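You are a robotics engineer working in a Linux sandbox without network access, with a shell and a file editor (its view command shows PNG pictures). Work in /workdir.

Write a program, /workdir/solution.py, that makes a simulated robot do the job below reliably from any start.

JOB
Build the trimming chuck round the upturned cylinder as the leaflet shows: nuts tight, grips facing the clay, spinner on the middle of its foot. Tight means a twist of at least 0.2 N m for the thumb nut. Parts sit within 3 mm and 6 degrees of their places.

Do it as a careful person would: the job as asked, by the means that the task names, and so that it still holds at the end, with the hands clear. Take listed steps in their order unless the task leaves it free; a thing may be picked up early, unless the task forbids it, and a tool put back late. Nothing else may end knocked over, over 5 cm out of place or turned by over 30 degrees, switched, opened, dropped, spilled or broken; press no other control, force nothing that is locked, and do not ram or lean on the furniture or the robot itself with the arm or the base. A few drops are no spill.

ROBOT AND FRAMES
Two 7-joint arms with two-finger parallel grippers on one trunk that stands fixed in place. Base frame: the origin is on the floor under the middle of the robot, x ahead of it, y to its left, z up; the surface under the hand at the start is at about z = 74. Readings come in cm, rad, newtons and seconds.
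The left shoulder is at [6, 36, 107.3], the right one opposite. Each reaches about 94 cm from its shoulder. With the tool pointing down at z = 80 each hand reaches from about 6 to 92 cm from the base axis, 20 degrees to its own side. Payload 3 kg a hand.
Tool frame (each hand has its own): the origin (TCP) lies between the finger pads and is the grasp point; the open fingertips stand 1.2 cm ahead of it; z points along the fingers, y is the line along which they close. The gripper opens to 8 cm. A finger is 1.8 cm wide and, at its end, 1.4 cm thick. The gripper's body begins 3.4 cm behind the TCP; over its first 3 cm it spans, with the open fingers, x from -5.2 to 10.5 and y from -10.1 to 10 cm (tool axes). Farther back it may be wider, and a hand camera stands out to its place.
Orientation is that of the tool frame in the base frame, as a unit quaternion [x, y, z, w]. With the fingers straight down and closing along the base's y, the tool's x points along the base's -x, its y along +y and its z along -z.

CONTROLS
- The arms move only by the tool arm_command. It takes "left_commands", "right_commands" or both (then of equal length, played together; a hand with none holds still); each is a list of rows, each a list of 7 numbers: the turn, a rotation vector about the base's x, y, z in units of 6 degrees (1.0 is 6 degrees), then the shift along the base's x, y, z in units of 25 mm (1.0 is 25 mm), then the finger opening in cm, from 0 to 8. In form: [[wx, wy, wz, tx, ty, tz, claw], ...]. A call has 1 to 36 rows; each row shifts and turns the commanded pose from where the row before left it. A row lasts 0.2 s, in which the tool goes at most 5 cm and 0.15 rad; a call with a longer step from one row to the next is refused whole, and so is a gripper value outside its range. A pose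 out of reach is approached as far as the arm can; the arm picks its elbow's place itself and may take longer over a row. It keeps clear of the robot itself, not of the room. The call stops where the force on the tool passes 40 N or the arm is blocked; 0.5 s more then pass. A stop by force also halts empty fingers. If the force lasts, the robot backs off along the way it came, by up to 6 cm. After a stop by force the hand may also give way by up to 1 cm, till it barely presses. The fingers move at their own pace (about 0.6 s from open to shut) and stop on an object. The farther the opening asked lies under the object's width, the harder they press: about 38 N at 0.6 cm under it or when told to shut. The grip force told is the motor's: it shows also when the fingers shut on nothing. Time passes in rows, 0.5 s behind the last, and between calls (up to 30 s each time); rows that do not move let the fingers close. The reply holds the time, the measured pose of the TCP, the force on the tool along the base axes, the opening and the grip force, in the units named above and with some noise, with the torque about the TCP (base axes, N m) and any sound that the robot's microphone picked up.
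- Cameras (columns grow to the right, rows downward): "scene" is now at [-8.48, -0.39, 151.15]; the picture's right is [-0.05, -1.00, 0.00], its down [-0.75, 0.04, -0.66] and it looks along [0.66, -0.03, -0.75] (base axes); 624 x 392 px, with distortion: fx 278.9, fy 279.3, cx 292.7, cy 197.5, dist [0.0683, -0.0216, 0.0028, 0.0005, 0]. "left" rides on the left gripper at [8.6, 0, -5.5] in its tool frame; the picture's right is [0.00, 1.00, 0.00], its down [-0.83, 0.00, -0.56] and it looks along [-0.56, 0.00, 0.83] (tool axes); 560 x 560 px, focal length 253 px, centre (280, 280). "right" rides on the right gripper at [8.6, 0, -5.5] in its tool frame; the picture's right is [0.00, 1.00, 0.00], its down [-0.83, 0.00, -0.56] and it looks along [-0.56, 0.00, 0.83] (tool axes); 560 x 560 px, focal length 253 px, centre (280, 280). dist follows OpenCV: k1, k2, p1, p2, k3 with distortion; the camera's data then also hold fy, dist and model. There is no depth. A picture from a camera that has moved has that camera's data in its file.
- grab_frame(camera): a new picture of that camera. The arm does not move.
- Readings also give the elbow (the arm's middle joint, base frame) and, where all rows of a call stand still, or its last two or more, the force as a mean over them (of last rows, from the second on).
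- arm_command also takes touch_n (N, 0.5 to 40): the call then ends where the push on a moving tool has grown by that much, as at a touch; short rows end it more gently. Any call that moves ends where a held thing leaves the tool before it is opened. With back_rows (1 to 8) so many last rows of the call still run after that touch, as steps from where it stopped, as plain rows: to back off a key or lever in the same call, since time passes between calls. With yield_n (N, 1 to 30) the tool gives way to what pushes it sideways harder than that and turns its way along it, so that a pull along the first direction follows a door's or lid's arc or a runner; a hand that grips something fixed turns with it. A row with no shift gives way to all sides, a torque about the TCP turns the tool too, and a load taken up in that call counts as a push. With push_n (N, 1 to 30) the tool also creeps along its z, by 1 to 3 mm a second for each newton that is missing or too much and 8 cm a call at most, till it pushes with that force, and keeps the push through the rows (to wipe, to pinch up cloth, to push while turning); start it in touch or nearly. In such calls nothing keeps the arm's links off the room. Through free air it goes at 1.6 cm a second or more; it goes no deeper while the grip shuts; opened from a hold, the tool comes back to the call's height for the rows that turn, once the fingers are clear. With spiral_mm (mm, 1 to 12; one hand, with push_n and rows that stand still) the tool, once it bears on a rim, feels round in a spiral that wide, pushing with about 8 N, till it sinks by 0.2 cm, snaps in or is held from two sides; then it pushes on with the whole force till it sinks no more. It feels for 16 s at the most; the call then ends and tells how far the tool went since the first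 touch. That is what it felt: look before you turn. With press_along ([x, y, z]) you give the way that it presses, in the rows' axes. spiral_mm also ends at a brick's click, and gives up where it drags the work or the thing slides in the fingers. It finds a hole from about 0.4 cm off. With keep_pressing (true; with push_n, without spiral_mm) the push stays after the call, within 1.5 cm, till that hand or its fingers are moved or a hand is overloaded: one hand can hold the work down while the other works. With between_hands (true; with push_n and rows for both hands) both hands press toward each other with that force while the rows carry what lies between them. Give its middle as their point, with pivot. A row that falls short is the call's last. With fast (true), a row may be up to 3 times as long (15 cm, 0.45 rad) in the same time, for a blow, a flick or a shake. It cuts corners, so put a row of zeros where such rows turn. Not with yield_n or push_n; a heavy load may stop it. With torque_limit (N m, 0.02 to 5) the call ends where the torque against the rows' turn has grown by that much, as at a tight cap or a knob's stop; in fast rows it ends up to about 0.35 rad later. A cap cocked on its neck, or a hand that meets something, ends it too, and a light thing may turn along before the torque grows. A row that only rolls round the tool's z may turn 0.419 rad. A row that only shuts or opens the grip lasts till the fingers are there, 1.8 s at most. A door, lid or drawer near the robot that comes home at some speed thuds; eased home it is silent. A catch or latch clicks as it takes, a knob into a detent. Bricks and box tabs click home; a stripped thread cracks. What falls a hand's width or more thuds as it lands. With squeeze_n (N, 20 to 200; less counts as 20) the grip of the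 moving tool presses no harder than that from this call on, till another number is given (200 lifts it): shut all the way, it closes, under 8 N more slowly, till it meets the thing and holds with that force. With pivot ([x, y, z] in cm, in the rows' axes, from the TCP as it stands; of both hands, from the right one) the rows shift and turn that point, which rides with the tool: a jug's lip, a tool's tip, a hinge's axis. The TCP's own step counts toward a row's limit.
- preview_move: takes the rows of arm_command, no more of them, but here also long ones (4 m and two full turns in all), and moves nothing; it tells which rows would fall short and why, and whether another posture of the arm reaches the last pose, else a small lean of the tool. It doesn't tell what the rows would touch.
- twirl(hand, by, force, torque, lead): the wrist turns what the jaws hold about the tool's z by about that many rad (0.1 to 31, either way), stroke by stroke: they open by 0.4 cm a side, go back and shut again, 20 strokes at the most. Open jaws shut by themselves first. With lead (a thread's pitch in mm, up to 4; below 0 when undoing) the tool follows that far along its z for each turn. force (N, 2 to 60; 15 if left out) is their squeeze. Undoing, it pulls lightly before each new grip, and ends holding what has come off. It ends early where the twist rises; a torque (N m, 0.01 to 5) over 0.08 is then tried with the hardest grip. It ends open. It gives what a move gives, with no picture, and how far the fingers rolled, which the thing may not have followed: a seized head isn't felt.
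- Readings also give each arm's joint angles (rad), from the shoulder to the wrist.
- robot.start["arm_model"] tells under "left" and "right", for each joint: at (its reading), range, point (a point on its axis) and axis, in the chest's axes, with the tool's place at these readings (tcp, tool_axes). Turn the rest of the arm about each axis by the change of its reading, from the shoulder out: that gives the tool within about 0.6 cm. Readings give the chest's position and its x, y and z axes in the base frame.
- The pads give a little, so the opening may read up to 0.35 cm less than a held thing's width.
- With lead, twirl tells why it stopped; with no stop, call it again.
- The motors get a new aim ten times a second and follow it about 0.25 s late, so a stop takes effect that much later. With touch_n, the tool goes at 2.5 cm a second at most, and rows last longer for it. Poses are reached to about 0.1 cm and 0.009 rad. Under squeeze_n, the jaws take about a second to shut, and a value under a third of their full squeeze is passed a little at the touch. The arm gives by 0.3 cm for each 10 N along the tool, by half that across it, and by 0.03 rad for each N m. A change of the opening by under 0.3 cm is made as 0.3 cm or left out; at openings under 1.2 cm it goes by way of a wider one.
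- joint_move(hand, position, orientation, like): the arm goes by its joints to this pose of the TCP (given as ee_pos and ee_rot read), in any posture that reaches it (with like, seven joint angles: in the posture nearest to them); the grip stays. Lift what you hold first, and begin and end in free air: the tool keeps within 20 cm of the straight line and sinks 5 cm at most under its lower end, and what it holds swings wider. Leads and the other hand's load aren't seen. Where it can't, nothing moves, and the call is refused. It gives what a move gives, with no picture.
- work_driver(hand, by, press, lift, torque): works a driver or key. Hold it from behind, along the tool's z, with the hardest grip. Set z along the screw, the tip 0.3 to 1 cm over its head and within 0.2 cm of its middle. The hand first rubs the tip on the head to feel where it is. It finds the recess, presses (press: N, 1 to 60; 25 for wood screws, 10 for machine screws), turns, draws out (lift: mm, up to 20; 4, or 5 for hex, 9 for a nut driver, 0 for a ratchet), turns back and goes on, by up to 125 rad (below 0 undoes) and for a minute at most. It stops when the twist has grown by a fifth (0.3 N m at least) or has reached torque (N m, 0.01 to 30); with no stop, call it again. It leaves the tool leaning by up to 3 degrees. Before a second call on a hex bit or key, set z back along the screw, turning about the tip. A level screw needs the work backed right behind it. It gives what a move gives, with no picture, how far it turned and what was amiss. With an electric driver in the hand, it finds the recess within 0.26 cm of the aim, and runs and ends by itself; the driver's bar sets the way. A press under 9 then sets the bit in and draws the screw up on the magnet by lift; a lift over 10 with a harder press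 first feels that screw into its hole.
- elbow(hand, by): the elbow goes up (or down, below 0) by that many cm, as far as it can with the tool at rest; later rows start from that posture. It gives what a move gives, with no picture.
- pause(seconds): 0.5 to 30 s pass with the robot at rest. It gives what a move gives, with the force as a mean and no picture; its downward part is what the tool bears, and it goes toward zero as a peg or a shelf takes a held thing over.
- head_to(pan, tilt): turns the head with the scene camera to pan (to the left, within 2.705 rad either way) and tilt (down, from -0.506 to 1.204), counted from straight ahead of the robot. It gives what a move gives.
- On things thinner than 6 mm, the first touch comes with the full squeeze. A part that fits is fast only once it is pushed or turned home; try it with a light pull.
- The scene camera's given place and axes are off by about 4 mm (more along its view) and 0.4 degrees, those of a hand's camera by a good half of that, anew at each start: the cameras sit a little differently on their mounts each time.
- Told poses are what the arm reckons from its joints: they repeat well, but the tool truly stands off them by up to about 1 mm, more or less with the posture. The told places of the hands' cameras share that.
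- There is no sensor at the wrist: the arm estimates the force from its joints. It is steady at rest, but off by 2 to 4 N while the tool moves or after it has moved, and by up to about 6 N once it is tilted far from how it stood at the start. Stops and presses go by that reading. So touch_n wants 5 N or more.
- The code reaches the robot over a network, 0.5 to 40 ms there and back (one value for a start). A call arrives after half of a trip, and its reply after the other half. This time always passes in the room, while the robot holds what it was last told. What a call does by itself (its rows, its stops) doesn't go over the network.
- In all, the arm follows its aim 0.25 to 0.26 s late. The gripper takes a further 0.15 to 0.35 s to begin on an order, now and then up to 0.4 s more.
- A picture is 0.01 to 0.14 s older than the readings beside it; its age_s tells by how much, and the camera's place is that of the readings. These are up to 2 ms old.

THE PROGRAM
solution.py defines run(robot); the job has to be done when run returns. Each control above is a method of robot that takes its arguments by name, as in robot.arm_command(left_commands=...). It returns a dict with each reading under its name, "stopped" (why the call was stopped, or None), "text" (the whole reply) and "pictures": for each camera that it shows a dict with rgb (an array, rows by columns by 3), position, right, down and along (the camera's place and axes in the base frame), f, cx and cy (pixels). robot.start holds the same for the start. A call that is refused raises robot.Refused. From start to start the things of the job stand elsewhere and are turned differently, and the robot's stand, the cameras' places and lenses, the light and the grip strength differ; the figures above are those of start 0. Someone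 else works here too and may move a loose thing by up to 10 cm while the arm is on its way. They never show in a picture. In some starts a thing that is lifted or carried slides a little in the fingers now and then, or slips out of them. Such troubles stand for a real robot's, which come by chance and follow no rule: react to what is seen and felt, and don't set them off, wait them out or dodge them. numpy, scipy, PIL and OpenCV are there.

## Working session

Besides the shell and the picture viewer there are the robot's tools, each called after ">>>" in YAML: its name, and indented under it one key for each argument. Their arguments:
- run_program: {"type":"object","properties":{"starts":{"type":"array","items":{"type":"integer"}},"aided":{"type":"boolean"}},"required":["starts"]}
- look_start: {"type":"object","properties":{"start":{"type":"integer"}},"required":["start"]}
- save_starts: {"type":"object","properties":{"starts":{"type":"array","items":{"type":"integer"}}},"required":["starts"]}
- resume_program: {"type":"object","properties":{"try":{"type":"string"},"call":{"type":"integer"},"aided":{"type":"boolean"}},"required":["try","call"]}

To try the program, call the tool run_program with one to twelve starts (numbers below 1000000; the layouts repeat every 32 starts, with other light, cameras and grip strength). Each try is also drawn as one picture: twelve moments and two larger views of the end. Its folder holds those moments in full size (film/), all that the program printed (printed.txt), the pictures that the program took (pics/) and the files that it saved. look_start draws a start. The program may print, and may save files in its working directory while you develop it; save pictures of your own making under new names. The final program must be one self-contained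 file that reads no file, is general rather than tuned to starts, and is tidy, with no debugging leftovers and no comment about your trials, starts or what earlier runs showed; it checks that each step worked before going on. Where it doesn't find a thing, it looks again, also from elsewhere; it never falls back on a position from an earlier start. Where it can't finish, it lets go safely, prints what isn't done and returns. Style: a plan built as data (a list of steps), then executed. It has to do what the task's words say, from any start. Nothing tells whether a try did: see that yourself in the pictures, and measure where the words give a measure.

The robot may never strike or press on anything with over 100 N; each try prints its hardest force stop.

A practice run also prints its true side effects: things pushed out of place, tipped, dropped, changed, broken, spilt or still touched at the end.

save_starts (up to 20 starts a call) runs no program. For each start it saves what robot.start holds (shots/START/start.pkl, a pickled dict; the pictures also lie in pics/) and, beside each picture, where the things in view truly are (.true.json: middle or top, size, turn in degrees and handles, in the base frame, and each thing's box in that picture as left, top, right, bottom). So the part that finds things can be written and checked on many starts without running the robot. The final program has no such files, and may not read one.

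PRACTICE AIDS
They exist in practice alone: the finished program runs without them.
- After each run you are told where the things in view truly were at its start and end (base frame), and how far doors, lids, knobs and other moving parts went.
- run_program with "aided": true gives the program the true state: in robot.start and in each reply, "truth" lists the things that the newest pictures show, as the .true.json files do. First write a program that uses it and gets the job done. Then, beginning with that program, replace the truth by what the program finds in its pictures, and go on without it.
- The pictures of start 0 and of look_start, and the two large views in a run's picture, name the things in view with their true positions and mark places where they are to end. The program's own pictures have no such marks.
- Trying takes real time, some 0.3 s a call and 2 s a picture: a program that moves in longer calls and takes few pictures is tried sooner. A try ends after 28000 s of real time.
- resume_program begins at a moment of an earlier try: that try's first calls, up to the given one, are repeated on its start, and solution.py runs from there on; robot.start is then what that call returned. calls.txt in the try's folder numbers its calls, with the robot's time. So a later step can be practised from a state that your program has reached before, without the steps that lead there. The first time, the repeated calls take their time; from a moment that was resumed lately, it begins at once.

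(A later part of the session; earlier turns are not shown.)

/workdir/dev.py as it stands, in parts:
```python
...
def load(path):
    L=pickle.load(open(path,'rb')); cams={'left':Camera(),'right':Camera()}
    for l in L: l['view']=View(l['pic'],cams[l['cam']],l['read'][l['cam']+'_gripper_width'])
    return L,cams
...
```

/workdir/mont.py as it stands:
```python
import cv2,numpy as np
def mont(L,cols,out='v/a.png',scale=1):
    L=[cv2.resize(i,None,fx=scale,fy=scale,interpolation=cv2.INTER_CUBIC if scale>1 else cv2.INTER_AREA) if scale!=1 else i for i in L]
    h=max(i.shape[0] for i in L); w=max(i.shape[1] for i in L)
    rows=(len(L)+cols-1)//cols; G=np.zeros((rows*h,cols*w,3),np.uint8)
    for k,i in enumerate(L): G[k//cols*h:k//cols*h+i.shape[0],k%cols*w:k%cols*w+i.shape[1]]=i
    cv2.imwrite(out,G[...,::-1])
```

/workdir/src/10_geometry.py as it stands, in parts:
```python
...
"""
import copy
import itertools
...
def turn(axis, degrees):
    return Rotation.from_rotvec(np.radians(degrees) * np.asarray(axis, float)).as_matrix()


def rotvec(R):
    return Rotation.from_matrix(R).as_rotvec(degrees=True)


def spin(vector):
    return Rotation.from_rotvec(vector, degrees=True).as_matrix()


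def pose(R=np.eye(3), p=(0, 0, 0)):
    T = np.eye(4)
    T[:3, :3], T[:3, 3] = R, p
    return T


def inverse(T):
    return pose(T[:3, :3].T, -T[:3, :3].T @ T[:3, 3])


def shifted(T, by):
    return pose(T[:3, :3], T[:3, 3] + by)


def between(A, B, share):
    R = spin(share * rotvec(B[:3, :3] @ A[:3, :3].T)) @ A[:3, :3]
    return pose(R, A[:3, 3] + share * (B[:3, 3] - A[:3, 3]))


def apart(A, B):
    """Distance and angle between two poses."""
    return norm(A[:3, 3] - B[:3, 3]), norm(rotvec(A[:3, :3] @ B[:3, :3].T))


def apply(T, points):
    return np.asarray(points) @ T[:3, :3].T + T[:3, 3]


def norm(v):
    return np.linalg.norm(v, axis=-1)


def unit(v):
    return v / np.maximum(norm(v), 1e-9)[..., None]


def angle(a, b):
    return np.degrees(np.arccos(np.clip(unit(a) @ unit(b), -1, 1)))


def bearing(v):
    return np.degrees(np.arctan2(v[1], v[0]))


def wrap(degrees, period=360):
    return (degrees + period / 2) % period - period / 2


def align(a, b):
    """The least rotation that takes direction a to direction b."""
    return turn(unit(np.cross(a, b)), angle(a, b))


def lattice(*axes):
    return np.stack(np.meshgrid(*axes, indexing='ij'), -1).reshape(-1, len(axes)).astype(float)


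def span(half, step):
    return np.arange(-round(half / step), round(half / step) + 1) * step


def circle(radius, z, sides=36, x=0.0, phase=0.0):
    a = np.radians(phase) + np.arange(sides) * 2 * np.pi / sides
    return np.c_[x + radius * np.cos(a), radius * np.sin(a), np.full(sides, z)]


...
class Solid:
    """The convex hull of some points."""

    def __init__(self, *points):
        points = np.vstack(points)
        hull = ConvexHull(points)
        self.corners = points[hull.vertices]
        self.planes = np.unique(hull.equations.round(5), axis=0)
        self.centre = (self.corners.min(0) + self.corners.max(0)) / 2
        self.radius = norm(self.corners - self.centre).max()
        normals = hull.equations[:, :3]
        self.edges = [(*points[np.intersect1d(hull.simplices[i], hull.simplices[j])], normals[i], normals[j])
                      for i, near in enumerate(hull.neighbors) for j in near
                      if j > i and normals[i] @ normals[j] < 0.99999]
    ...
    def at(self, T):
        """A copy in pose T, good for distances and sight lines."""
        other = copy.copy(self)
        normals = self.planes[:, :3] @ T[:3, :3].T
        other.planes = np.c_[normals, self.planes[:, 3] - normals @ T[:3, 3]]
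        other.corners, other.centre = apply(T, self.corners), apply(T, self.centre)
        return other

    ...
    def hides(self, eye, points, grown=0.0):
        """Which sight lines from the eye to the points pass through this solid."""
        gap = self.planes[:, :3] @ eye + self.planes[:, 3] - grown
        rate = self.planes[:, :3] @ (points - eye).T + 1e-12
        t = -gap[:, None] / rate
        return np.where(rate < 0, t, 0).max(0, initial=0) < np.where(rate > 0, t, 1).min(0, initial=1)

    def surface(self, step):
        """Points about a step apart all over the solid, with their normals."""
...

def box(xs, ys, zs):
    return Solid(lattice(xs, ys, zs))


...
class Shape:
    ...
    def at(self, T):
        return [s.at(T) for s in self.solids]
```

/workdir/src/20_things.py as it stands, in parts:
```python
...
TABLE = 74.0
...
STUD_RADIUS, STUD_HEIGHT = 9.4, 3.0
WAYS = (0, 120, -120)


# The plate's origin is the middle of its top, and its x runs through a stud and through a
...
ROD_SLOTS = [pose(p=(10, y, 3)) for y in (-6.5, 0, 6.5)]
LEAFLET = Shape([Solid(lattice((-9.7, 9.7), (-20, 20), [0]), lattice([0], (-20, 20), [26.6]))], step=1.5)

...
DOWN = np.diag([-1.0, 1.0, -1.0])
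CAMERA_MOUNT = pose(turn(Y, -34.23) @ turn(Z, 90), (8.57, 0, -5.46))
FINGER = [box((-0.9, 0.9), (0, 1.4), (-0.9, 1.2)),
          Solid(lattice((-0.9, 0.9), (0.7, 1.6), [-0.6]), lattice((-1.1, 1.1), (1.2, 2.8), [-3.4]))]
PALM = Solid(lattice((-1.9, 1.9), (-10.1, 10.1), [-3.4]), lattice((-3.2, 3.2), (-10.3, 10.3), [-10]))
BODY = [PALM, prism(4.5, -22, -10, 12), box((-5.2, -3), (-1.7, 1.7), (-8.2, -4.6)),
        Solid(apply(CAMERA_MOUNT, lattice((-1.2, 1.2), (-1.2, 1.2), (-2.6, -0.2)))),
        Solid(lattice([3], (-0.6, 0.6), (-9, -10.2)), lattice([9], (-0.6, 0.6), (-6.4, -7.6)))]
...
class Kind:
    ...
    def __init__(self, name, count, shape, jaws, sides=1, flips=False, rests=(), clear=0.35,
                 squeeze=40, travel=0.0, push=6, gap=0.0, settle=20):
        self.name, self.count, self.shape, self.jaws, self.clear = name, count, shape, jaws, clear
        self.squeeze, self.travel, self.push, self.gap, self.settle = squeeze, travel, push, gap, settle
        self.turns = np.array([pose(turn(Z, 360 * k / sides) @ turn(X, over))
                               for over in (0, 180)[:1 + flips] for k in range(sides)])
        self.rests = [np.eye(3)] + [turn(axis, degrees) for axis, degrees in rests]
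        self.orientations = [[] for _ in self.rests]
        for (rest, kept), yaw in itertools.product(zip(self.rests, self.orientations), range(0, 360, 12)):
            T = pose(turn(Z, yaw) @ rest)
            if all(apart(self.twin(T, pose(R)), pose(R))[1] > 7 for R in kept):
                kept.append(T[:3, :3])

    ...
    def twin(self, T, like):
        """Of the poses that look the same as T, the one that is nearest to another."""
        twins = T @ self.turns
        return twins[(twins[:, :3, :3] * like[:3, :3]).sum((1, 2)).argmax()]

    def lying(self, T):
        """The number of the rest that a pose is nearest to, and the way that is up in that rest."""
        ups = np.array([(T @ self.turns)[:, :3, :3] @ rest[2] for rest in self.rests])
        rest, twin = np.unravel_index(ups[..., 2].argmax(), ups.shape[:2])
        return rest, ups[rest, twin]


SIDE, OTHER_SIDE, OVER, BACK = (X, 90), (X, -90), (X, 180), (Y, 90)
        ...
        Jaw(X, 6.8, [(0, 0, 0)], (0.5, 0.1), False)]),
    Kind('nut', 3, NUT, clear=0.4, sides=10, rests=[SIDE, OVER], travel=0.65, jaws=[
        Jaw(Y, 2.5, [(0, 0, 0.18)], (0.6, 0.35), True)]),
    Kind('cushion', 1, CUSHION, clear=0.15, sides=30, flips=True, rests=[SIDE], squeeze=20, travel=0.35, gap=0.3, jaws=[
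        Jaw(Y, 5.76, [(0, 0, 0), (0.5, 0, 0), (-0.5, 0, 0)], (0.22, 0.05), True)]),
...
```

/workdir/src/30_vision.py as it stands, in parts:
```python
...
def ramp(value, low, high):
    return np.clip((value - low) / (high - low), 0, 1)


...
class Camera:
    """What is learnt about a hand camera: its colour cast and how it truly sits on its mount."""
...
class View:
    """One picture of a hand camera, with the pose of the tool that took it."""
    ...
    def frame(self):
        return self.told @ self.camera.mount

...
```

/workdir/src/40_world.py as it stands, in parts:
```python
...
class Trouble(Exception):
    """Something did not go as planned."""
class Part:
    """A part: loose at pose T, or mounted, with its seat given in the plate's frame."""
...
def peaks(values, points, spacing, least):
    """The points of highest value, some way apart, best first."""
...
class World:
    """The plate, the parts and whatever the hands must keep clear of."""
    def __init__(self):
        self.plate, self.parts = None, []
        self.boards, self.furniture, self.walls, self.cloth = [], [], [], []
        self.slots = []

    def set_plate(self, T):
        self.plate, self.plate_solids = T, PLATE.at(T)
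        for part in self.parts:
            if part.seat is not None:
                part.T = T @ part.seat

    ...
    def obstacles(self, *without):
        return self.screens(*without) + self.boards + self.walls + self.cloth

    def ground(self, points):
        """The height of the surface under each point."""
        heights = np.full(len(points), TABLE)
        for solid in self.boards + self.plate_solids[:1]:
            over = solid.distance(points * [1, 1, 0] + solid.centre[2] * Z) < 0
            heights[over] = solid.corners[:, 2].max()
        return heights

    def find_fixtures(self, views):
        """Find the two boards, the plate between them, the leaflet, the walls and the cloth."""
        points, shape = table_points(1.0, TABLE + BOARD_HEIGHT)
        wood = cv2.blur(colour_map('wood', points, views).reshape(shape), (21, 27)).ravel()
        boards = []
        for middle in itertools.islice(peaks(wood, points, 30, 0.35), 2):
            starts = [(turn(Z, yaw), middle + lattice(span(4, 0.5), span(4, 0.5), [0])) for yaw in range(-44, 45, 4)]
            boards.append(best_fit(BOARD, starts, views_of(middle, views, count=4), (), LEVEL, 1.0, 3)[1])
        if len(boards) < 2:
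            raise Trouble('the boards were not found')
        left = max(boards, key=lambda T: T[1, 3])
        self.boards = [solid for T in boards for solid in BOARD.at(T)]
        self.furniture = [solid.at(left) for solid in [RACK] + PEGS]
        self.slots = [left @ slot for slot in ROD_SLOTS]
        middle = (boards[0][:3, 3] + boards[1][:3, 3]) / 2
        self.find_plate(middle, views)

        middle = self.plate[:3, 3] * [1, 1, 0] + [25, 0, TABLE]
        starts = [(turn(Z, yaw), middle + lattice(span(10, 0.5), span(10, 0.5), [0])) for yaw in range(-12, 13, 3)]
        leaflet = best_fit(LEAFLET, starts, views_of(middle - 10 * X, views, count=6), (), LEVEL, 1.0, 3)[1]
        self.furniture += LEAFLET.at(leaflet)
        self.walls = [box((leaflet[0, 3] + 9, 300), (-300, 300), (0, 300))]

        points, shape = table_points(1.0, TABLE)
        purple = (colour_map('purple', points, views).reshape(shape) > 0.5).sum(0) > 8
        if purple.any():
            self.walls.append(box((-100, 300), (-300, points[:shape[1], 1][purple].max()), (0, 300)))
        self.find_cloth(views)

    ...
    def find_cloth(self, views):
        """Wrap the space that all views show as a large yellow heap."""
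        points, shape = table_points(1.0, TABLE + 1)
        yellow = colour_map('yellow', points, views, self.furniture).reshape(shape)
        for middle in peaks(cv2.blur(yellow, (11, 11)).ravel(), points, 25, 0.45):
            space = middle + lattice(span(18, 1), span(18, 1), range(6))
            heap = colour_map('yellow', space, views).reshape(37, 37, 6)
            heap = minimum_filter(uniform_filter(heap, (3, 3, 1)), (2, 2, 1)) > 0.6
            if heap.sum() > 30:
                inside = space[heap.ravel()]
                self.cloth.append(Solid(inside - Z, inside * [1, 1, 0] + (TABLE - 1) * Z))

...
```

```bash
cd /workdir; python3 - <<'E'
s=open('src/10_geometry.py').read()
s=s.replace('''    """The convex hull of some points."""

    def __init__(self, *points):
        points = np.vstack(points)
''','''    """The convex hull of some points.  berth is the least and the wished distance of a hand from it."""

    def __init__(self, *points, berth=(0.08, 0.6)):
        points, self.berth = np.vstack(points), berth
''')
s=s.replace('''def box(xs, ys, zs):
    return Solid(lattice(xs, ys, zs))''','''def box(xs, ys, zs, **options):
    return Solid(lattice(xs, ys, zs), **options)''')
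s=s.replace('''def inverse(T):
    return pose(T[:3, :3].T, -T[:3, :3].T @ T[:3, 3])


def shifted(T, by):
    return pose(T[:3, :3], T[:3, 3] + by)


def between(A, B, share):
    R = spin(share * rotvec(B[:3, :3] @ A[:3, :3].T)) @ A[:3, :3]
    return pose(R, A[:3, 3] + share * (B[:3, 3] - A[:3, 3]))


def apart(A, B):
    """Distance and angle between two poses."""
    return norm(A[:3, 3] - B[:3, 3]), norm(rotvec(A[:3, :3] @ B[:3, :3].T))
''','''def inverse(T):
    return np.linalg.inv(T)


def shifted(T, by):
    return pose(T[..., :3, :3], T[..., :3, 3] + by)


def apart(A, B):
    """Distance and angle between poses."""
    cosine = ((A[..., :3, :3] * B[..., :3, :3]).sum((-1, -2)) - 1) / 2
    return norm(A[..., :3, 3] - B[..., :3, 3]), np.degrees(np.arccos(np.clip(cosine, -1, 1)))


def close(A, B, distance, degrees):
    gap, twist = apart(A, B)
    return (gap < distance) & (twist < degrees)
''')
s=s.replace('''    T = np.eye(4)
    T[:3, :3], T[:3, 3] = R, p
    return T''','''    T = np.zeros(np.broadcast_shapes(np.shape(R)[:-2], np.shape(p)[:-1]) + (4, 4))
    T[..., :3, :3], T[..., :3, 3], T[..., 3, 3] = R, p, 1
    return T''')
s=s.replace('''    return Rotation.from_rotvec(np.radians(degrees) * np.asarray(axis, float)).as_matrix()''','''    return spin(np.multiply.outer(degrees, axis))''')
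open('src/10_geometry.py','w').write(s)
s=open('src/20_things.py').read()
s=s.replace("lattice([0], (-20, 20), [26.6]))], step=1.5)","lattice([0], (-20, 20), [26.6]), berth=(0.7, 2))],\n                step=1.5)")
s=s.replace("sides=30","sides=24").replace("sides=10, rests=[SIDE, OVER], travel=0.65,","sides=10, rests=[SIDE, OVER], travel=0.65, settle=25,")
s=s.replace('''        twins = T @ self.turns
        return twins[(twins[:, :3, :3] * like[:3, :3]).sum((1, 2)).argmax()]
''','''        twins = T @ self.turns
        return twins[apart(twins, like)[1].argmin()]
''')
s=s.replace('''        ups = np.array([(T @ self.turns)[:, :3, :3] @ rest[2] for rest in self.rests])
''','''        ups = self.ups @ T[:3, :3].T
''')
s=s.replace('''        self.orientations = [[] for''','''        self.ups = np.array([self.turns[:, :3, :3] @ rest[2] for rest in self.rests])
        self.orientations = [[] for''')
open('src/20_things.py','w').write(s)
s=open('src/40_world.py').read()
s=s.replace("(-300, 300), (0, 300))]","(-300, 300), (0, 300), berth=(1, 3))]").replace("[purple].max()), (0, 300)))","[purple].max()), (0, 300), berth=(1, 4)))")
s=s.replace("+ (TABLE - 1) * Z))","+ (TABLE - 1) * Z, berth=(-1.2, 1)))")
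s=s.replace("self.boards + self.walls + self.cloth\n","self.boards + self.walls + self.cloth + [TABLE_TOP]\n")
s=s.replace('''        self.plate, self.parts = None, []
''','''        self.plate, self.plate_solids, self.parts = None, [], []
''')
open('src/40_world.py','w').write(s)
s=open('src/20_things.py').read()
s=s.replace("WAYS = (0, 120, -120)\n\n","WAYS = (0, 120, -120)\nTABLE_TOP = box((-100, 300), (-300, 300), (0, TABLE))\n")
open('src/20_things.py','w').write(s)
E
cat > src/50_arm.py <<'E'
# ------------------------------------------------------------------------------- the arms

def lean(T):
    return np.degrees(np.arccos(np.clip(-T[..., 2, 2], -1, 1)))


def backed(T, by):
    return shifted(T, -by * T[..., :3, 2])


def raised(T, by):
    return shifted(T, by * Z)


def skin_of(solids, step):
    return np.vstack([solid.surface(step)[:, :3] for solid in solids])


BODY_SKIN = np.vstack([skin_of(BODY[:1], 1.5), skin_of(BODY[1:], 0.6)])
FINGER_SKIN = skin_of(FINGER, 0.4)


class Arm:
    """One arm with its gripper and camera."""

    def __init__(self, robot, name):
        self.robot, self.name = robot, name
        self.side = 1 if name == 'left' else -1
        self.shoulder = np.array([6, 36 * self.side, 107.3])
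        self.camera, self.bias = Camera(), np.zeros(3)
        self.opening, self.load = 8, None

    def read(self, reply):
        self.tool = pose(Rotation.from_quat(reply[self.name + '_ee_rot']).as_matrix(),
                         reply[self.name + '_ee_pos'] + self.bias)
        self.width = reply[self.name + '_gripper_width']
        self.force, self.torque = (np.array(reply[self.name + key]) for key in ('_wrist_force', '_ft_torque'))

    def look(self):
        view = View(self.robot.grab_frame(camera=self.name)['pictures'][self.name], self.camera, self.width)
        self.bias = self.bias + view.tool[:3, 3] - self.tool[:3, 3]
        self.tool = view.tool
        return view

    def posture(self, T):
        """For tool poses: the reach to spare, the roll from the middle of its range, and the wrist's place."""
        along = T[..., :3, 2]
        flange = T[..., :3, 3] - 20.7 * along

        def across(v):
            return unit(v - along * (v * along).sum(-1, keepdims=True))

        wrist = flange - 8.8 * across(flange - self.shoulder)
        spare = 71.9 - norm(wrist - self.shoulder)
        elbow = (wrist + self.shoulder) / 2 + np.sqrt(np.maximum(36 * spare - spare ** 2 / 4, 0) + 25)[..., None] * Z
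        out = across(flange - elbow)
        roll = np.degrees(np.arctan2((out * T[..., :3, 1]).sum(-1), (out * T[..., :3, 0]).sum(-1)))
        return spare, wrap(roll + 180 + 45 * self.side), wrist

    def strain(self, T):
        """A cost for coming near the arm's limits; infinite beyond them."""
        spare, roll, _ = self.posture(T)
        cost = ramp(spare, 2.5, 0.3) + 0.6 * ramp(np.abs(roll), 100, 150)
        return np.where((spare > 0.3) & (np.abs(roll) < 150), cost, np.inf)

    def hand(self, tools, opening):
        """Balls (x, y, z, radius) that cover the hand, the wrist and the load in some tool poses."""
        finger = FINGER_SKIN + opening / 2 * Y
        groups = [(finger, 0), (finger * [-1, -1, 1], 0), (BODY_SKIN, 0.15)]
        if self.load is not None:
            groups.append((apply(self.load.T, self.load.kind.shape.skin), 0))
        return np.vstack([np.c_[self.posture(np.array(tools))[2], np.full(len(tools), 6)]] + [
            np.c_[apply(T, points), np.full(len(points), radius)] for T in tools for points, radius in groups])

    def glide(self, A, B, step=4.0, degrees=7.0):
        """Poses from A to B, one for each row, that turn the way round which the wrist allows."""
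        def split(T):
            tip = align(-Z, T[:3, 2])
            return rotvec(tip), bearing(-(tip.T @ T[:3, 0])), self.posture(T)[1] + bearing(T[:3, 3] - self.shoulder)

        (tip_a, yaw_a, wound_a), (tip_b, yaw_b, wound_b) = split(A), split(B)
        swing = wound_b - wound_a + wrap(yaw_b - yaw_a - wound_b + wound_a)
        count = int(max(apart(A, B)[0] / step, np.hypot(swing, norm(tip_b - tip_a)) / degrees)) + 1
        share = np.arange(1, count + 1) / count
        R = spin(tip_a + np.outer(share, tip_b - tip_a)) @ turn(Z, yaw_a + share * swing) @ DOWN
        return list(pose(R, A[:3, 3] + np.outer(share, B[:3, 3] - A[:3, 3])))

    def play(self, poses, **options):
        """Go through the poses, one a row.  Returns why the arm stopped early, or None."""
        poses = [self.tool] + list(poses)
        rows = [[*rotvec(B[:3, :3] @ A[:3, :3].T) / 6, *(B[:3, 3] - A[:3, 3]) / 2.5, self.opening]
                for A, B in zip(poses, poses[1:] + poses[-1:])]
        for k in range(0, len(rows), 36):
            reply = self.robot.arm_command(**{self.name + '_commands': np.array(rows[k:k + 36]).tolist()}, **options)
            self.read(reply)
            if reply['stopped']:
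                return reply['stopped']
        return None

    def follow(self, poses, **options):
        """Go through the poses in free air."""
        stopped = self.play(poses, **options)
        if stopped or not close(self.tool, poses[-1], 1.5, 6):
            raise Trouble(f'the {self.name} arm did not get there: {stopped or "it fell short"}')

    def go(self, T, step=2.0, **options):
        self.follow(self.glide(self.tool, T, step), **options)

    def settle(self, T):
        """Take out what is left of a miss."""
        for _ in range(2):
            if not close(self.tool, T, 0.025, 0.3):
                self.go(T, 0.5)

    def feel(self, T, newtons, step=0.2):
        """Go toward a pose till the hand meets something."""
        return self.play(self.glide(self.tool, T, step), touch_n=newtons)

    def set_fingers(self, opening, **options):
        self.opening = float(np.clip(opening, 0, 8))
        self.play([self.tool] * 3, **options)

E
sed -i 's/^BODY = \[PALM, prism(4.5, -22, -10, 12),/BODY = [prism(4.5, -22, -10, 12), PALM,/' src/20_things.py
cat > src/60_planner.py <<'E'
# ------------------------------------------------------------------- choosing grasps and ways

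# A Move takes a part with the tool at pick and lets it go with the tool at place: on its seat
# if it is final, else on a free spot of the table.  held is the part's pose in the tool frame.
Move = namedtuple('Move', 'cost part arm pick opening width held place final')
Holds = namedtuple('Holds', 'tool held width opening exact cost')
PITCHES = span(56, 8)


def holds_on(part):
    """All the ways to close the fingers on a part.  A part that is taken askew turns into line with them."""
    kind, rows = part.kind, []
    for jaw, T, sign in itertools.product(kind.jaws, part.T @ kind.turns, (1, -1)):
        axis = sign * T[:3, :3] @ jaw.axis
        if abs(axis[2]) > 0.55:
            continue
        lines = [axis] + [unit(axis * [1, 1, 0])] * int(abs(axis[2]) > 0.15)
        if len(kind.turns) == 1 and jaw.width < 4:
            lines += [turn(Z, twist) @ lines[-1] for twist in (-30, -15, 15, 30)]
        pitch, depth, play = lattice(PITCHES, jaw.depths, (0.9, 0.45)).T
        rise = 1.2 * np.cos(np.radians(pitch)) + 0.9 * np.abs(np.sin(np.radians(pitch))) - depth
        for line, (rank, centre) in itertools.product(lines, enumerate(apply(T, jaw.centres))):
            up, askew = unit(Z - line * line[2]), angle(axis, line)
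            tool = pose(np.c_[np.cross(up, line), line, -up] @ turn(Y, pitch), centre + np.outer(rise, up))
            lined_up = pose(align(axis, line), centre) @ shifted(part.T, -centre)
            cost = (lean(tool) / 22) ** 2 + 1.5 * (jaw.depths[0] - depth) + 0.9 - play + 0.2 * rank + askew / 8
            rows.append(np.c_[tool.reshape(-1, 16), (inverse(tool) @ lined_up).reshape(-1, 16), 0 * cost + jaw.width,
                              np.minimum(jaw.width + 2 * play + askew / 15, 8), 0 * cost + (jaw.exact and askew < 1), cost])
    rows = np.vstack(rows)
    rows = rows[np.unique((rows[:, np.r_[:16, 32:34]] * 50).round(), axis=0, return_index=True)[1]]
    return Holds(rows[:, :16].reshape(-1, 4, 4), rows[:, 16:32].reshape(-1, 4, 4), *rows[:, 32:].T)


def cheapest(costs, surcharge, tries=2500):
    """The index and sum of the least cost plus surcharge, which is dear to compute; (None, inf) if none."""
    best, least = None, np.inf
    for flat in np.argsort(costs, axis=None)[:tries]:
        index = np.unravel_index(flat, costs.shape)
        if costs[index] + (0 if best is None else 0.3) >= least:
            break
        total = costs[index] + surcharge(*index)
        if total < least:
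            best, least = index, total
    return best, least


class Planner:
    """Chooses poses and ways that the arms can reach and that keep them clear of everything."""

    def __init__(self, world, arms):
        self.world, self.arms = world, arms
        self.shunned = []

    def crowding(self, arm, tools, opening, solids):
        """A cost for how near the hand comes to the solids in these poses; infinite if too near."""
        if not np.isfinite(arm.strain(np.array(tools))).all():
            return np.inf
        balls, cost = arm.hand(tools, opening), 0.0
        balls = balls[np.argsort(balls[:, 2] - balls[:, 3])]
        bottoms = balls[:, 2] - balls[:, 3]
        for solid in solids:
            low = balls[:np.searchsorted(bottoms, solid.corners[:, 2].max() + solid.berth[1])]
            low = low[norm(low[:, :3] - solid.centre) < solid.radius + solid.berth[1] + low[:, 3]]
            if len(low):
                distance = (solid.distance(low[:, :3]) - low[:, 3]).min()
                if distance < solid.berth[0]:
                    return np.inf
                cost += 1.5 * ramp(distance, *solid.berth[::-1]) ** 2
        return cost

    def effort(self, arm, tools):
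        """A cost for taking up tool poses: strain, the way there, and bad luck with them before."""
        distance, degrees = apart(tools, arm.tool)
        return (arm.strain(tools) + 0.4 * ramp(distance, 0, 60) + 0.4 * ramp(degrees, 0, 180)
                + sum(1.5 * close(tools, T, 1.5, 25) for T in self.shunned))

    def pick_checker(self, arm, holds):
        solids = self.world.obstacles()

        @functools.cache
        def check(k):
            tool = holds.tool[k]
            return self.crowding(arm, [tool, backed(tool, 2), backed(tool, 5), raised(tool, 2)], holds.opening[k], solids)
        return check

    def placing(self, arm, part, held, tool, width):
        """The crowding where a part is set down from above and let go."""
        solids = self.world.obstacles(part) + [
            solid.at(tool @ held) for solid in part.kind.shape.solids]
        return self.crowding(arm, [raised(tool, h) for h in (0, 1.5, 4)], width + 0.8, solids)

    def mounting(self, part, seat):
        """The best move that takes a part straight to a seat, or None."""
        holds, moves = holds_on(part), []
        goals = raised(self.world.plate @ seat, part.kind.gap) @ part.kind.turns
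        places = goals @ inverse(holds.held)[:, None]
        for arm in self.arms:
            picking, known = self.pick_checker(arm, holds), {}

            def surcharge(k, j):
                key = (places[k, j] * 20).round().astype(int).tobytes()
                if key not in known and picking(k) < np.inf:
                    known[key] = self.placing(arm, part, holds.held[k], places[k, j], holds.width[k])
                return picking(k) + known.get(key, np.inf)

            costs = (np.where(holds.exact, holds.cost, np.inf) + self.effort(arm, holds.tool))[:, None] + (
                self.effort(arm, places) + (lean(places) / 14) ** 2)
            index, cost = cheapest(costs, surcharge, 20000)
            if index:
                k = index[0]
                moves.append(Move(cost, part, arm, holds.tool[k], holds.opening[k], holds.width[k], holds.held[k],
                                  places[index], True))
        return min(moves, key=first, default=None)

    def free_spots(self, part):
        """The clearest spots on the table before the plate, where both arms reach."""
        spots = lattice(np.arange(40, 54, 2), np.arange(-16, 28, 2), [TABLE + 0.5])
        room = np.min([solid.distance(spots) for solid in self.world.obstacles(part) if solid is not TABLE_TOP], 0)
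        values = np.minimum(room, 11) - 0.1 * np.abs(spots[:, 1] - 4) + 10
        return [spot - 0.5 * Z for spot in itertools.islice(peaks(np.where(room > 4, values, 0), spots, 8, 0), 3)]

    def release_costs(self, kind, held):
        """For each hold and each pitch of the tool: what it costs to let the part go like that."""
        pitches = span(60, 3)
        ups = (DOWN @ turn(Y, pitches))[:, 2] @ held[..., :3, :3]
        tilts = np.degrees(np.arccos(np.clip([(ups @ twins.T).max(-1) for twins in kind.ups], -1, 1)))
        turns_left = np.array([angle(rest[2], Z) / 90 for rest in kind.rests])[tilts.argmin(0)]
        tilt = tilts.min(0)
        cost = 20 * turns_left + 2 * (tilt / kind.settle) ** 2 + (pitches / 30) ** 2
        return pitches, np.where(tilt < kind.settle, cost, np.inf), turns_left

    def setting_down(self, arm, part, held, width):
        """The best tool pose to set a held part down on the table, as (cost, pose)."""
        pitches, costs, _ = self.release_costs(part.kind, held)
        spots = self.free_spots(part)
        choices = lattice(range(len(pitches)), range(0, 360, 30), range(len(spots)), (0.05, 0.4, 0.8))
        pitch, spot, drop = choices[:, 0].astype(int), choices[:, 2].astype(int), choices[:, 3]
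        if not spots:
            return np.inf, None
        R = turn(Z, choices[:, 1]) @ DOWN @ turn(Y, pitches[pitch]) @ held[:3, :3]
        height = -(R[:, 2] @ part.kind.shape.corners.T).min(1)
        tools = pose(R, np.array(spots)[spot] + np.outer(height + drop, Z)) @ inverse(held)
        outward = (tools[:, :3, 2] * unit((tools[:, :3, 3] - arm.shoulder) * [1, 1, 0])).sum(1)
        costs = costs[pitch] + self.effort(arm, tools) + 0.3 * spot + 3 * drop + 2 * np.sin(np.radians(lean(tools))) - 2 * outward
        index, cost = cheapest(costs, lambda k: self.placing(arm, part, held, tools[k], width), 400)
        return cost, index and tools[index]

    def staging(self, part):
        """The best move that takes a part to a free spot, as near upright as one move can, or None."""
        holds, moves = holds_on(part), []
        least = self.release_costs(part.kind, holds.held)[1].min(1)
        for arm in self.arms:
            picking, known, places = self.pick_checker(arm, holds), {}, {}

            def surcharge(k):
                if picking(k) == np.inf:
                    return np.inf
                key = (inverse(holds.held[k])[2] * 20).round().astype(int).tobytes()
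                if key not in known:
                    known[key] = self.setting_down(arm, part, holds.held[k], holds.width[k])[0]
                return picking(k) + max(known[key] - least[k] - 1, 0)

            index, cost = cheapest(holds.cost + least + self.effort(arm, holds.tool), surcharge)
            if index:
                k = index[0]
                moves.append(Move(cost + 6, part, arm, holds.tool[k], holds.opening[k], holds.width[k], holds.held[k],
                                  None, False))
        return min(moves, key=first, default=None)

    def lookout(self, arm, point, without=(), avoid=None):
        """A tool pose from which the camera sees a point close up, as (cost, pose)."""
        axis = np.cross(unit((point - arm.shoulder) * [1, 1, 0]), Z)
        yaw, tip, back = lattice(range(0, 360, 20), (0, 15, 30, 45), (9, 13, 18)).T
        tools = backed(pose(turn(axis, tip) @ turn(Z, yaw) @ DOWN, point), back[:, None])
        costs = self.effort(arm, tools) + (tip / 20) ** 2 + 0.15 * (back - 9)
        if avoid is not None:
            costs += 3 * ramp(apart(tools, avoid)[1], 80, 30)
        screens, solids, around = self.world.screens(*without), self.world.obstacles(), point + circle(1.2, 0.3, 8)

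        def surcharge(k):
            eye = (tools[k] @ CAMERA_MOUNT)[:3, 3]
            hidden = np.any([solid.hides(eye, around) for solid in screens], 0).mean()
            return 5 * hidden + 2 * self.crowding(arm, [tools[k]], 8, solids)

        index, cost = cheapest(costs, surcharge)
        return cost, index and tools[index]

    def route(self, arm, goal):
        """Poses, one for each row, that take the tool to a goal clear of everything."""
        start, solids = arm.tool, self.world.obstacles()
        opening = arm.width if arm.load else max(arm.width, arm.opening)
        hang = 1.2 if arm.load is None else arm.load.kind.shape.radius + norm(arm.load.T[:3, 3])

        def over(T, height, farthest=200):
            return pose(T[:3, :3], [min(T[0, 3], farthest), T[1, 3], max(T[2, 3], height)])

        ways = [[]] * int(close(start, goal, 7, 45))
        for height, farthest in itertools.product(np.array([0, 4, 9]) + 86 + hang, (200, 70, 55)):
            ways.append([over(start, height), over(start, height, farthest), over(goal, height, farthest), over(goal, height)])
        ways += [[over(backed(start, 8), 90 + hang, farthest), over(backed(goal, 8), 90 + hang, farthest)] for farthest in (200, 55)]
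        best, least = None, np.inf
        for rank, via in enumerate(ways):
            if 0.3 * rank >= least:
                break
            poses = [start]
            for T in via + [goal]:
                if not close(poses[-1], T, 0.01, 0.1):
                    poses += arm.glide(poses[-1], T)
            inner = [T for T in poses[1:-1] if not close(T, start, 1, 3)]
            cost = 0.3 * rank + (self.crowding(arm, inner, opening, solids) if inner else 0)
            if cost < least:
                best, least = poses[1:] or [goal], cost
        if best is None:
            raise Trouble(f'no clear way for the {arm.name} arm')
        return best

    def strokes(self, nut):
        """The best way to turn a nut on its stud, as (cost, arm, tool poses 12 degrees apart), or None."""
        solids, options = self.world.obstacles(), []
        for arm, pitch in itertools.product(self.arms, (0, 8, -8, 16, -16, 24, -24, 32, -32)):
            if (pitch / 12) ** 2 > min(options, key=first, default=[np.inf])[0]:
                continue
            tools = nut.T @ pose(turn(Z, -12.0 * np.arange(30)) @ DOWN @ turn(Y, pitch), 0.95 * Z)
            costs = np.tile(arm.strain(tools) + [self.crowding(arm, [raised(T, -0.6), raised(T, 3)], 3.6, solids) for T in tools], 2)
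            for start, steps in itertools.product(range(0, 30, 3), (3, 6, 9, 12, 15)):
                cost = costs[start:start + steps + 1].max() + (pitch / 12) ** 2 + 15 / steps
                options.append((cost + self.effort(arm, tools[start]), arm, np.tile(tools, (2, 1, 1))[start:start + steps + 1]))
        best = min(options, key=first)
        return best if best[0] < np.inf else None

E
sed -i 's/^import copy$/import copy\nimport functools/' src/10_geometry.py
cat > t14.py <<'E'
exec(open('dev.py').read())
# roll model against joint 7
for s in (0,4,7):
    L=pickle.load(open(f'runs/012_start{s}/log.pkl','rb'))
    for l in L:
        h=l['cam']; a=Arm(None,h); a.read(l['read']); sp,roll,wr=a.posture(a.tool)
        q=l['read'][h+'_joint angles']
        if lean(a.tool)>5 or abs(roll)>90: print(h[0],f"lean {lean(a.tool):.0f} spare {sp:.1f} roll {roll:.0f} q7 {np.degrees(q[6]):.0f} q5 {np.degrees(q[4]):.0f} q6 {np.degrees(q[5]):.0f} q4 {np.degrees(q[3]):.0f}",l['read'][h+'_elbow'])
m=pickle.load(open('shots/0/start.pkl','rb'))['arm_model']
for h in m: print(h,[np.degrees(j['range']).round() for j in m[h]['joints']] if 'joints' in m[h] else m[h])
E
python3 t14.py | cut -c1-400
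```

```text
l lean 8 spare 13.1 roll -25 q7 -63 q5 -12 q6 39 q4 97 [29.6, 26.91, 127.91]
l lean 20 spare 20.0 roll 45 q7 -1 q5 1 q6 18 q4 115 [25.1, 25.5, 131.6]
l lean 8 spare 13.1 roll 116 q7 61 q5 15 q6 40 q4 97 [26.2, 20.4, 127.72]
r lean 8 spare 11.2 roll -115 q7 74 q5 -6 q6 41 q4 92 [29.42, -23.92, 126.6]
r lean 20 spare 18.1 roll -45 q7 17 q5 -24 q6 21 q4 109 [28.32, -28.69, 130.0]
r lean 8 spare 11.2 roll 25 q7 -52 q5 -32 q6 46 q4 91 [32.9, -29.99, 124.79]
l lean 8 spare 21.3 roll -25 q7 -62 q5 -11 q6 31 q4 118 [26.02, 31.48, 132.7]
l lean 20 spare 28.1 roll 45 q7 -0 q5 0 q6 11 q4 132 [22.0, 29.9, 135.1]
l lean 8 spare 21.4 roll 115 q7 61 q5 13 q6 31 q4 118 [23.7, 25.4, 132.6]
l lean 12 spare 3.5 roll 15 q7 -33 q5 7 q6 45 q4 63 [37.38, 38.4, 115.9]
l lean 12 spare 3.4 roll 75 q7 23 q5 17 q6 46 q4 62 [37.6, 36.41, 115.4]
r lean 8 spare 8.1 roll -115 q7 74 q5 -7 q6 46 q4 82 [28.79, -19.61, 123.91]
r lean 20 spare 14.9 roll -45 q7 15 q5 -23 q6 25 q4 101 [28.31, -24.2, 128.09]
r lean 8 spare 8.1 roll 26 q7 -54 q5 -32 q6 50 q4 81 [32.6, -24.3, 122.21]
r lean 8 spare 2.8 roll -75 q7 32 q5 -5 q6 57 q4 59 [36.19, -30.3, 118.38]
r lean 8 spare 2.6 roll -15 q7 -25 q5 -14 q6 59 q4 58 [36.59, -31.71, 117.81]
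l lean 8 spare 11.6 roll -25 q7 -61 q5 -17 q6 42 q4 93 [31.4, 28.7, 126.49]
l lean 20 spare 18.5 roll 45 q7 3 q5 -4 q6 19 q4 111 [26.91, 26.9, 130.69]
l lean 8 spare 11.6 roll 115 q7 64 q5 10 q6 41 q4 93 [28.3, 22.3, 126.79]
l lean 20 spare 3.0 roll 15 q7 -30 q5 1 q6 36 q4 60 [37.91, 38.2, 114.09]
l lean 20 spare 3.0 roll 75 q7 23 q5 16 q6 37 q4 60 [38.01, 35.8, 113.91]
r lean 8 spare 7.7 roll -115 q7 73 q5 -6 q6 46 q4 81 [30.89, -22.5, 123.61]
r lean 20 spare 14.6 roll -45 q7 14 q5 -21 q6 25 q4 101 [29.78, -27.2, 127.91]
r lean 8 spare 7.7 roll 25 q7 -55 q5 -30 q6 50 q4 79 [33.91, -27.61, 121.99]
left {'at': [0.31416, 0.1309, 0.0836, 2.05076, -0.01326, 0.95941, 0.40509], 'range': [[-2.86234, 2.86234], [-1.72788, 1.72788], [-2.86234, 2.86234], [0.10472, 3.03687], [-2.86234, 2.86234], [-0.57596, 3.12414], [-3.64774, 2.07694]], 'point': [[6.0, 36.0, 0.0], [6.0, 36.0, 0.0], [9.92, 34.73, 31.33], [17.46, 31.55, 30.26], [50.78, 17.4, 15.01], [50.78, 17.4, 15.01], [58.88, 13.93, 4.32]], 'axis': [
right {'at': [-0.01047, -0.06091, 0.00768, 2.38447, 0.0007, 0.81804, -0.00349], 'range': [[-2.86234, 2.86234], [-1.72788, 1.72788], [-2.86234, 2.86234], [0.10472, 3.03687], [-2.86234, 2.86234], [-0.57596, 3.12414], [-3.64774, 2.07694]], 'point': [[6.0, -36.0, 0.0], [6.0, -36.0, 0.0], [4.08, -35.98, 31.54], [12.31, -36.0, 32.04], [45.98, -36.1, 11.81], [45.98, -36.1, 11.81], [54.78, -36.13, 1.11]],
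```

```bash
cd /workdir; cat >> dev.py <<'E'
def truth_of(s):
    seen={}
    for c in ['scene','left','right']:
        for t in json.load(open(f'shots/{s}/pics/000_{c}.true.json'))['things']: seen[(t['name'],tuple(t['centre']))]=t
    return list(seen.values())
def fake_world(TR):
    w=World(); pl=[t for t in TR if 'plate' in t['name']][0]
    rods=sorted([np.array(t['centre']) for t in TR if 'rod' in t['name']],key=lambda p:p[1])
    yaw=bearing(rods[2]-rods[0])-90; B=pose(turn(Z,yaw),rods[1])@pose(p=(-10,0,-3))
    lx=min((66,71),key=lambda v:abs(v-B[0,3])); ly=B[1,3]-26.5
    w.boards=BOARD.at(B)+BOARD.at(pose(p=(lx,ly-26.5,74.9))); w.furniture=[s.at(B) for s in [RACK]+PEGS]+LEAFLET.at(pose(p=(lx+25.5,ly,74)))
    w.walls=[box((lx+34.5,300),(-300,300),(0,300),berth=(1,3)),box((-100,300),(-300,ly-70),(0,300),berth=(1,4))]
    w.cloth=[Solid(circle(10,73,12)+[lx-1,ly+56,0],circle(7,79,12)+[lx-1,ly+56,0],berth=(-1.2,1))]
    w.set_plate(pose(turn(Z,pl['yaw']+90),pl['centre'][:2]+[TABLE+PLATE_HEIGHT]))
    for t in TR:
        k=[KINDS[n] for n in KINDS if n in t['name'] and 'board' not in t['name']]
        if not k: continue
        k=k[0]; c=np.array(t['centre']); R=turn(Z,t['yaw']+(18 if k.name=='nut' else 0))
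        if t['tilt']>60: R=R@turn(X,90)
        elif t['tilt']:
            a=circle(k.shape.radius,0,48); h=w.ground(c+a); e=unit(np.cross((h-h.mean())@a,Z)); R=turn(e,t['tilt'])@R
        w.parts.append(Part(k,pose(R,c)))
    return w
E
cat > src/70_plan.py <<'E'
# ------------------------------------------------------------------------------- the plan

Step = namedtuple('Step', 'action kind seat')


def seat_at(way, radius, height):
    """A part's place in the plate's frame."""
    return pose(turn(Z, way)) @ pose(p=(radius, 0, height))


NUT_TRAVEL = 0.6
PLAN = [
    *(Step('mount', 'slider', seat_at(way, 7.4, 0.9)) for way in WAYS),
    *(step for way in WAYS for step in (Step('mount', 'nut', seat_at(way, STUD_RADIUS, 2.54 + NUT_TRAVEL)),
                                        Step('tighten', 'nut', seat_at(way, STUD_RADIUS, 2.54)))),
    Step('mount', 'cushion', seat_at(0, 0, 0.5)),
    *(Step('mount', 'rod', seat_at(way, 5.4, 3.0)) for way in WAYS),
    Step('mount', 'cylinder', seat_at(0, 0, 5.25)),
    *(Step('mount', 'grip', seat_at(way, 4.7, 5.6)) for way in WAYS),
    Step('mount', 'spinner', seat_at(0, 0, 10.17)),
]

E
cat > t15.py <<'E'
exec(open('dev.py').read())
def simulate(w,tag):
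    arms=[Arm(None,'left'),Arm(None,'right')]
    for a in arms: a.tool=pose(DOWN,(38,38*a.side,105)); a.width=8
    pl=Planner(w,arms); out=[]; t00=time.time()
    def goto(a,T):
        try: n=len(pl.route(a,T))
        except Trouble: out.append('NOROUTE')
        a.tool=T
    for st in PLAN:
        kind=KINDS[st.kind]; t0=time.time()
        if st.action=='tighten':
            r=pl.strokes(last)
            out.append('NOSTROKE' if r is None else f"~{r[1].name[0]}{lean(r[2][0]):.0f}/{12*(len(r[2])-1)}"); last.seat=st.seat; w.set_plate(w.plate); continue
        for n in range(4):
            loose=[p for p in w.parts if p.kind is kind and p.seat is None]
            m=min(filter(None,[pl.mounting(p,st.seat) for p in loose]),key=first,default=None)
            if m is None or m.cost>7+5*n:
                m2=min(filter(None,[pl.staging(p) for p in loose]),key=first,default=None)
                if m2 and (m is None or m2.cost+5*n<m.cost): m=m2
            if m is None: out.append(f'FAIL {kind.name} {[p.T[:3,3] for p in loose]}'); p=loose[0]; p.seat=st.seat; w.set_plate(w.plate); last=p; break
            a,p=m.arm,m.part
            c,lk=pl.lookout(a,p.T[:3,3],(p,))
            if lk is None: out.append('NOLOOK')
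            else: goto(a,lk)
            a.opening=a.width=m.opening
            goto(a,backed(m.pick,5)); a.tool=raised(m.pick,4)
            place=m.place if m.final else pl.setting_down(a,p,m.held,m.width)[1]
            w.parts.remove(p); a.load=Part(kind,m.held); a.width=m.width
            goto(a,raised(place,kind.travel+3)); a.load=None; w.parts.append(p)
            out.append(f"{kind.name[:3] if m.final else 'STAGE'}.{a.name[0]}{lean(m.pick):.0f}>{lean(place):.0f}({m.cost:.0f})"+(f'[{time.time()-t0:.0f}s]' if time.time()-t0>10 else ''))
            p.T=place@m.held
            if m.final: p.seat=inverse(w.plate)@raised(p.T,-kind.gap); w.set_plate(w.plate); last=p; break
            R=align(kind.lying(p.T)[1],Z)@p.T[:3,:3]; p.T=pose(R,[*p.T[:2,3],74+kind.height(R)])
        else: out.append('LOOP'); p.seat=st.seat; w.set_plate(w.plate); last=p
    print(tag,f'{time.time()-t00:.0f}s',' '.join(out),flush=True)
if __name__=='__main__':
    for s in [int(a) for a in sys.argv[1:]]: simulate(fake_world(truth_of(s)),s)
E
export OMP_NUM_THREADS=1 OPENBLAS_NUM_THREADS=1; timeout 500 python3 t15.py 0 > v/o1 2>&1 & timeout 500 python3 t15.py 15 > v/o2 2>&1; wait; cat v/o1 v/o2
```

```text
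0 5s sli.l0>0(2) sli.l8>1(1) sli.l0>0(1) nut.l8>8(2) ~l8/108 nut.l0>0(1) ~l0/180 nut.l12>8(2) ~l0/72 cus.r6>18(4) rod.l0>0(1) rod.l0>0(1) rod.l0>0(1) cyl.r0>0(0) gri.r0>0(1) gri.l0>0(1) gri.r0>0(1) spi.r0>0(1)
15 11s sli.l8>8(3) sli.l0>0(2) FAIL slider [array([93.5, 39.5, 74.9])] nut.l16>16(4) ~l16/36 nut.l0>0(1) ~l0/180 nut.l0>0(1) ~l0/180 cus.l0>0(2) rod.l8>8(1) rod.l0>0(1) rod.l0>0(1) STAGE.r32>57(13) cyl.l0>0(0) gri.r8>8(2) gri.r0>0(1) STAGE.r24>18(11) gri.r0>0(1) spi.r0>0(1)
```

```bash
cd /workdir; python3 - <<'E'
s=open('src/50_arm.py').read()
i=s.index('    def posture'); j=s.index('    def hand(')
s=s[:i]+'''    def posture(self, T):
        """How the arm stands in some tool poses."""
        along = T[..., :3, 2]
        flange = T[..., :3, 3] - 20.7 * along
        line = unit(flange - self.shoulder)
        out = unit(line - along * dot(line, along)[..., None])
        aside = unit(np.cross(Z, line))
        wrist = flange - 8.8 * out
        roll = np.degrees(np.arctan2(dot(out, T[..., :3, 1]), dot(out, T[..., :3, 0])))
        return Posture(wrist, 71.9 - norm(wrist - self.shoulder), wrap(roll + 180 + 45 * self.side),
                       angle(line, along), np.degrees(np.arctan2(dot(along, aside), dot(along, np.cross(aside, line)))))

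    def strain(self, T):
        """A cost for coming near the arm's limits; infinite beyond them."""
        _, spare, roll, bend, swivel = self.posture(T)
        cost = ramp(spare, 2.5, 0.2) + 0.6 * ramp(np.abs(roll), 100, 150) + ramp(bend, 50, 22) + (swivel / 40) ** 2
        return np.where((spare > 0.2) & (np.abs(roll) < 150) & (bend > 22) & (np.abs(swivel) < 60), cost, np.inf)

'''+s[j:]
s=s.replace("self.posture(np.array(tools))[2]","self.posture(np.array(tools)).wrist").replace("self.posture(T)[1] +","self.posture(T).roll +")
s=s.replace('''

class Arm:''','''
# spare is the reach that is left, roll counts from the middle of the last joint's range, bend lies
# between the tool and the line from the shoulder, and swivel tips the plane of the two from upright.
Posture = namedtuple('Posture', 'wrist spare roll bend swivel')


class Arm:''')
open('src/50_arm.py','w').write(s)
s=open('src/10_geometry.py').read()
s=s.replace('''def angle(a, b):
    return np.degrees(np.arccos(np.clip(unit(a) @ unit(b), -1, 1)))''','''def dot(a, b):
    return (a * b).sum(-1)


def angle(a, b):
    return np.degrees(np.arccos(np.clip(dot(unit(a), unit(b)), -1, 1)))''')
open('src/10_geometry.py','w').write(s)
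s=open('src/60_planner.py').read()
s=s.replace('''        outward = (tools[:, :3, 2] * unit((tools[:, :3, 3] - arm.shoulder) * [1, 1, 0])).sum(1)
''','').replace(" + 3 * drop + 2 * np.sin(np.radians(lean(tools))) - 2 * outward"," + 3 * drop")
open('src/60_planner.py','w').write(s)
E
cat > t16.py <<'E'
exec(open('dev.py').read())
w=fake_world(truth_of(15)); a=Arm(None,'left'); a.tool=pose(DOWN,(38,38,105)); pl=Planner(w,[a])
p=[p for p in w.parts if p.T[0,3]>93][0]; print(p.T[:3,3],bearing(p.T[:,0]))
H=holds_on(p); P=a.posture(H.tool); print(len(H.tool),P.spare.max(),np.isfinite(a.strain(H.tool)).sum())
sol=w.obstacles()
for k in np.argsort(-P.spare)[:60:4]:
    b=a.hand([H.tool[k]],H.opening[k]); d=[(s.distance(b[:,:3])-b[:,3]) for s in sol]; j=np.argmin([x.min() for x in d])
    print(f'{P.spare[k]:.1f} roll {P.roll[k]:.0f} bend {P.bend[k]:.0f} sw {P.swivel[k]:.0f} lean {lean(H.tool[k]):.0f}',H.tool[k,:3,3],H.opening[k].round(1),H.width[k],d[j].min().round(2),sol[j].centre,b[d[j].argmin()])
E
python3 t16.py
```

```text
[93.5 39.5 74.9] -103.0
3120 1.4498008186050697 18
1.4 roll 10 bend 33 sw -26 lean 48 [93.5  39.5  76.27] 8.0 6.8 -1.76 [100.   0.  37.] [83.34 40.61 72.39  0.15]
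1.4 roll 178 bend 25 sw -39 lean 56 [93.5  39.5  76.22] 8.0 6.8 0.33 [100.   0.  37.] [87.33 42.67 74.48  0.15]
1.3 roll -170 bend 33 sw -26 lean 48 [93.5  39.5  75.87] 7.7 6.8 0.4 [100.   0.  37.] [92.92 35.68 74.4   0.  ]
1.3 roll -3 bend 25 sw -39 lean 56 [93.5  39.5  75.82] 8.0 6.8 -3.59 [100.   0.  37.] [81.62 41.01 70.56  0.15]
1.1 roll -162 bend 41 sw -17 lean 40 [93.5 39.5 76.3] 8.0 6.8 0.6 [93.5 39.5 74.9] [94.98 43.26 75.98  0.  ]
0.9 roll 18 bend 41 sw -18 lean 40 [93.5 39.5 75.9] 7.7 6.8 -0.68 [100.   0.  37.] [82.91 40.71 73.47  0.15]
0.3 roll -52 bend 54 sw 58 lean 56 [92.96 37.16 76.32] 6.4 2.6 -0.39 [81.  36.  77.9] [81.36 35.92 78.72  0.15]
0.2 roll 22 bend 50 sw -12 lean 32 [93.5  39.5  76.29] 7.7 6.8 0.45 [93.5 39.5 74.9] [94.18 43.29 75.21  0.  ]
0.2 roll 128 bend 54 sw 58 lean 56 [92.96 37.16 76.02] 6.4 2.6 -3.39 [100.   0.  37.] [85.71 27.63 70.76  0.15]
0.1 roll 22 bend 50 sw -12 lean 32 [93.5  39.5  75.89] 8.0 6.8 0.4 [100.   0.  37.] [94.28 43.43 74.4   0.  ]
0.1 roll -53 bend 53 sw 58 lean 56 [93.23 38.33 76.32] 5.5 2.6 -0.51 [81.  36.  77.9] [81.24 36.1  79.65  0.15]
-0.0 roll 127 bend 53 sw 58 lean 56 [93.23 38.33 76.02] 5.5 2.6 -3.39 [100.   0.  37.] [85.98 28.8  70.76  0.15]
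-0.0 roll -60 bend 56 sw 47 lean 48 [92.96 37.16 76.37] 5.5 2.6 -0.67 [81.  36.  77.9] [80.92 36.03 80.37  0.15]
-0.1 roll 120 bend 55 sw 47 lean 48 [92.96 37.16 76.07] 6.4 2.6 -1.96 [100.   0.  37.] [86.91 28.92 72.19  0.15]
-0.1 roll -53 bend 52 sw 58 lean 56 [93.5  39.5  76.32] 6.4 2.6 -0.08 [81.  36.  77.9] [74.94 32.36 86.82  6.  ]
```

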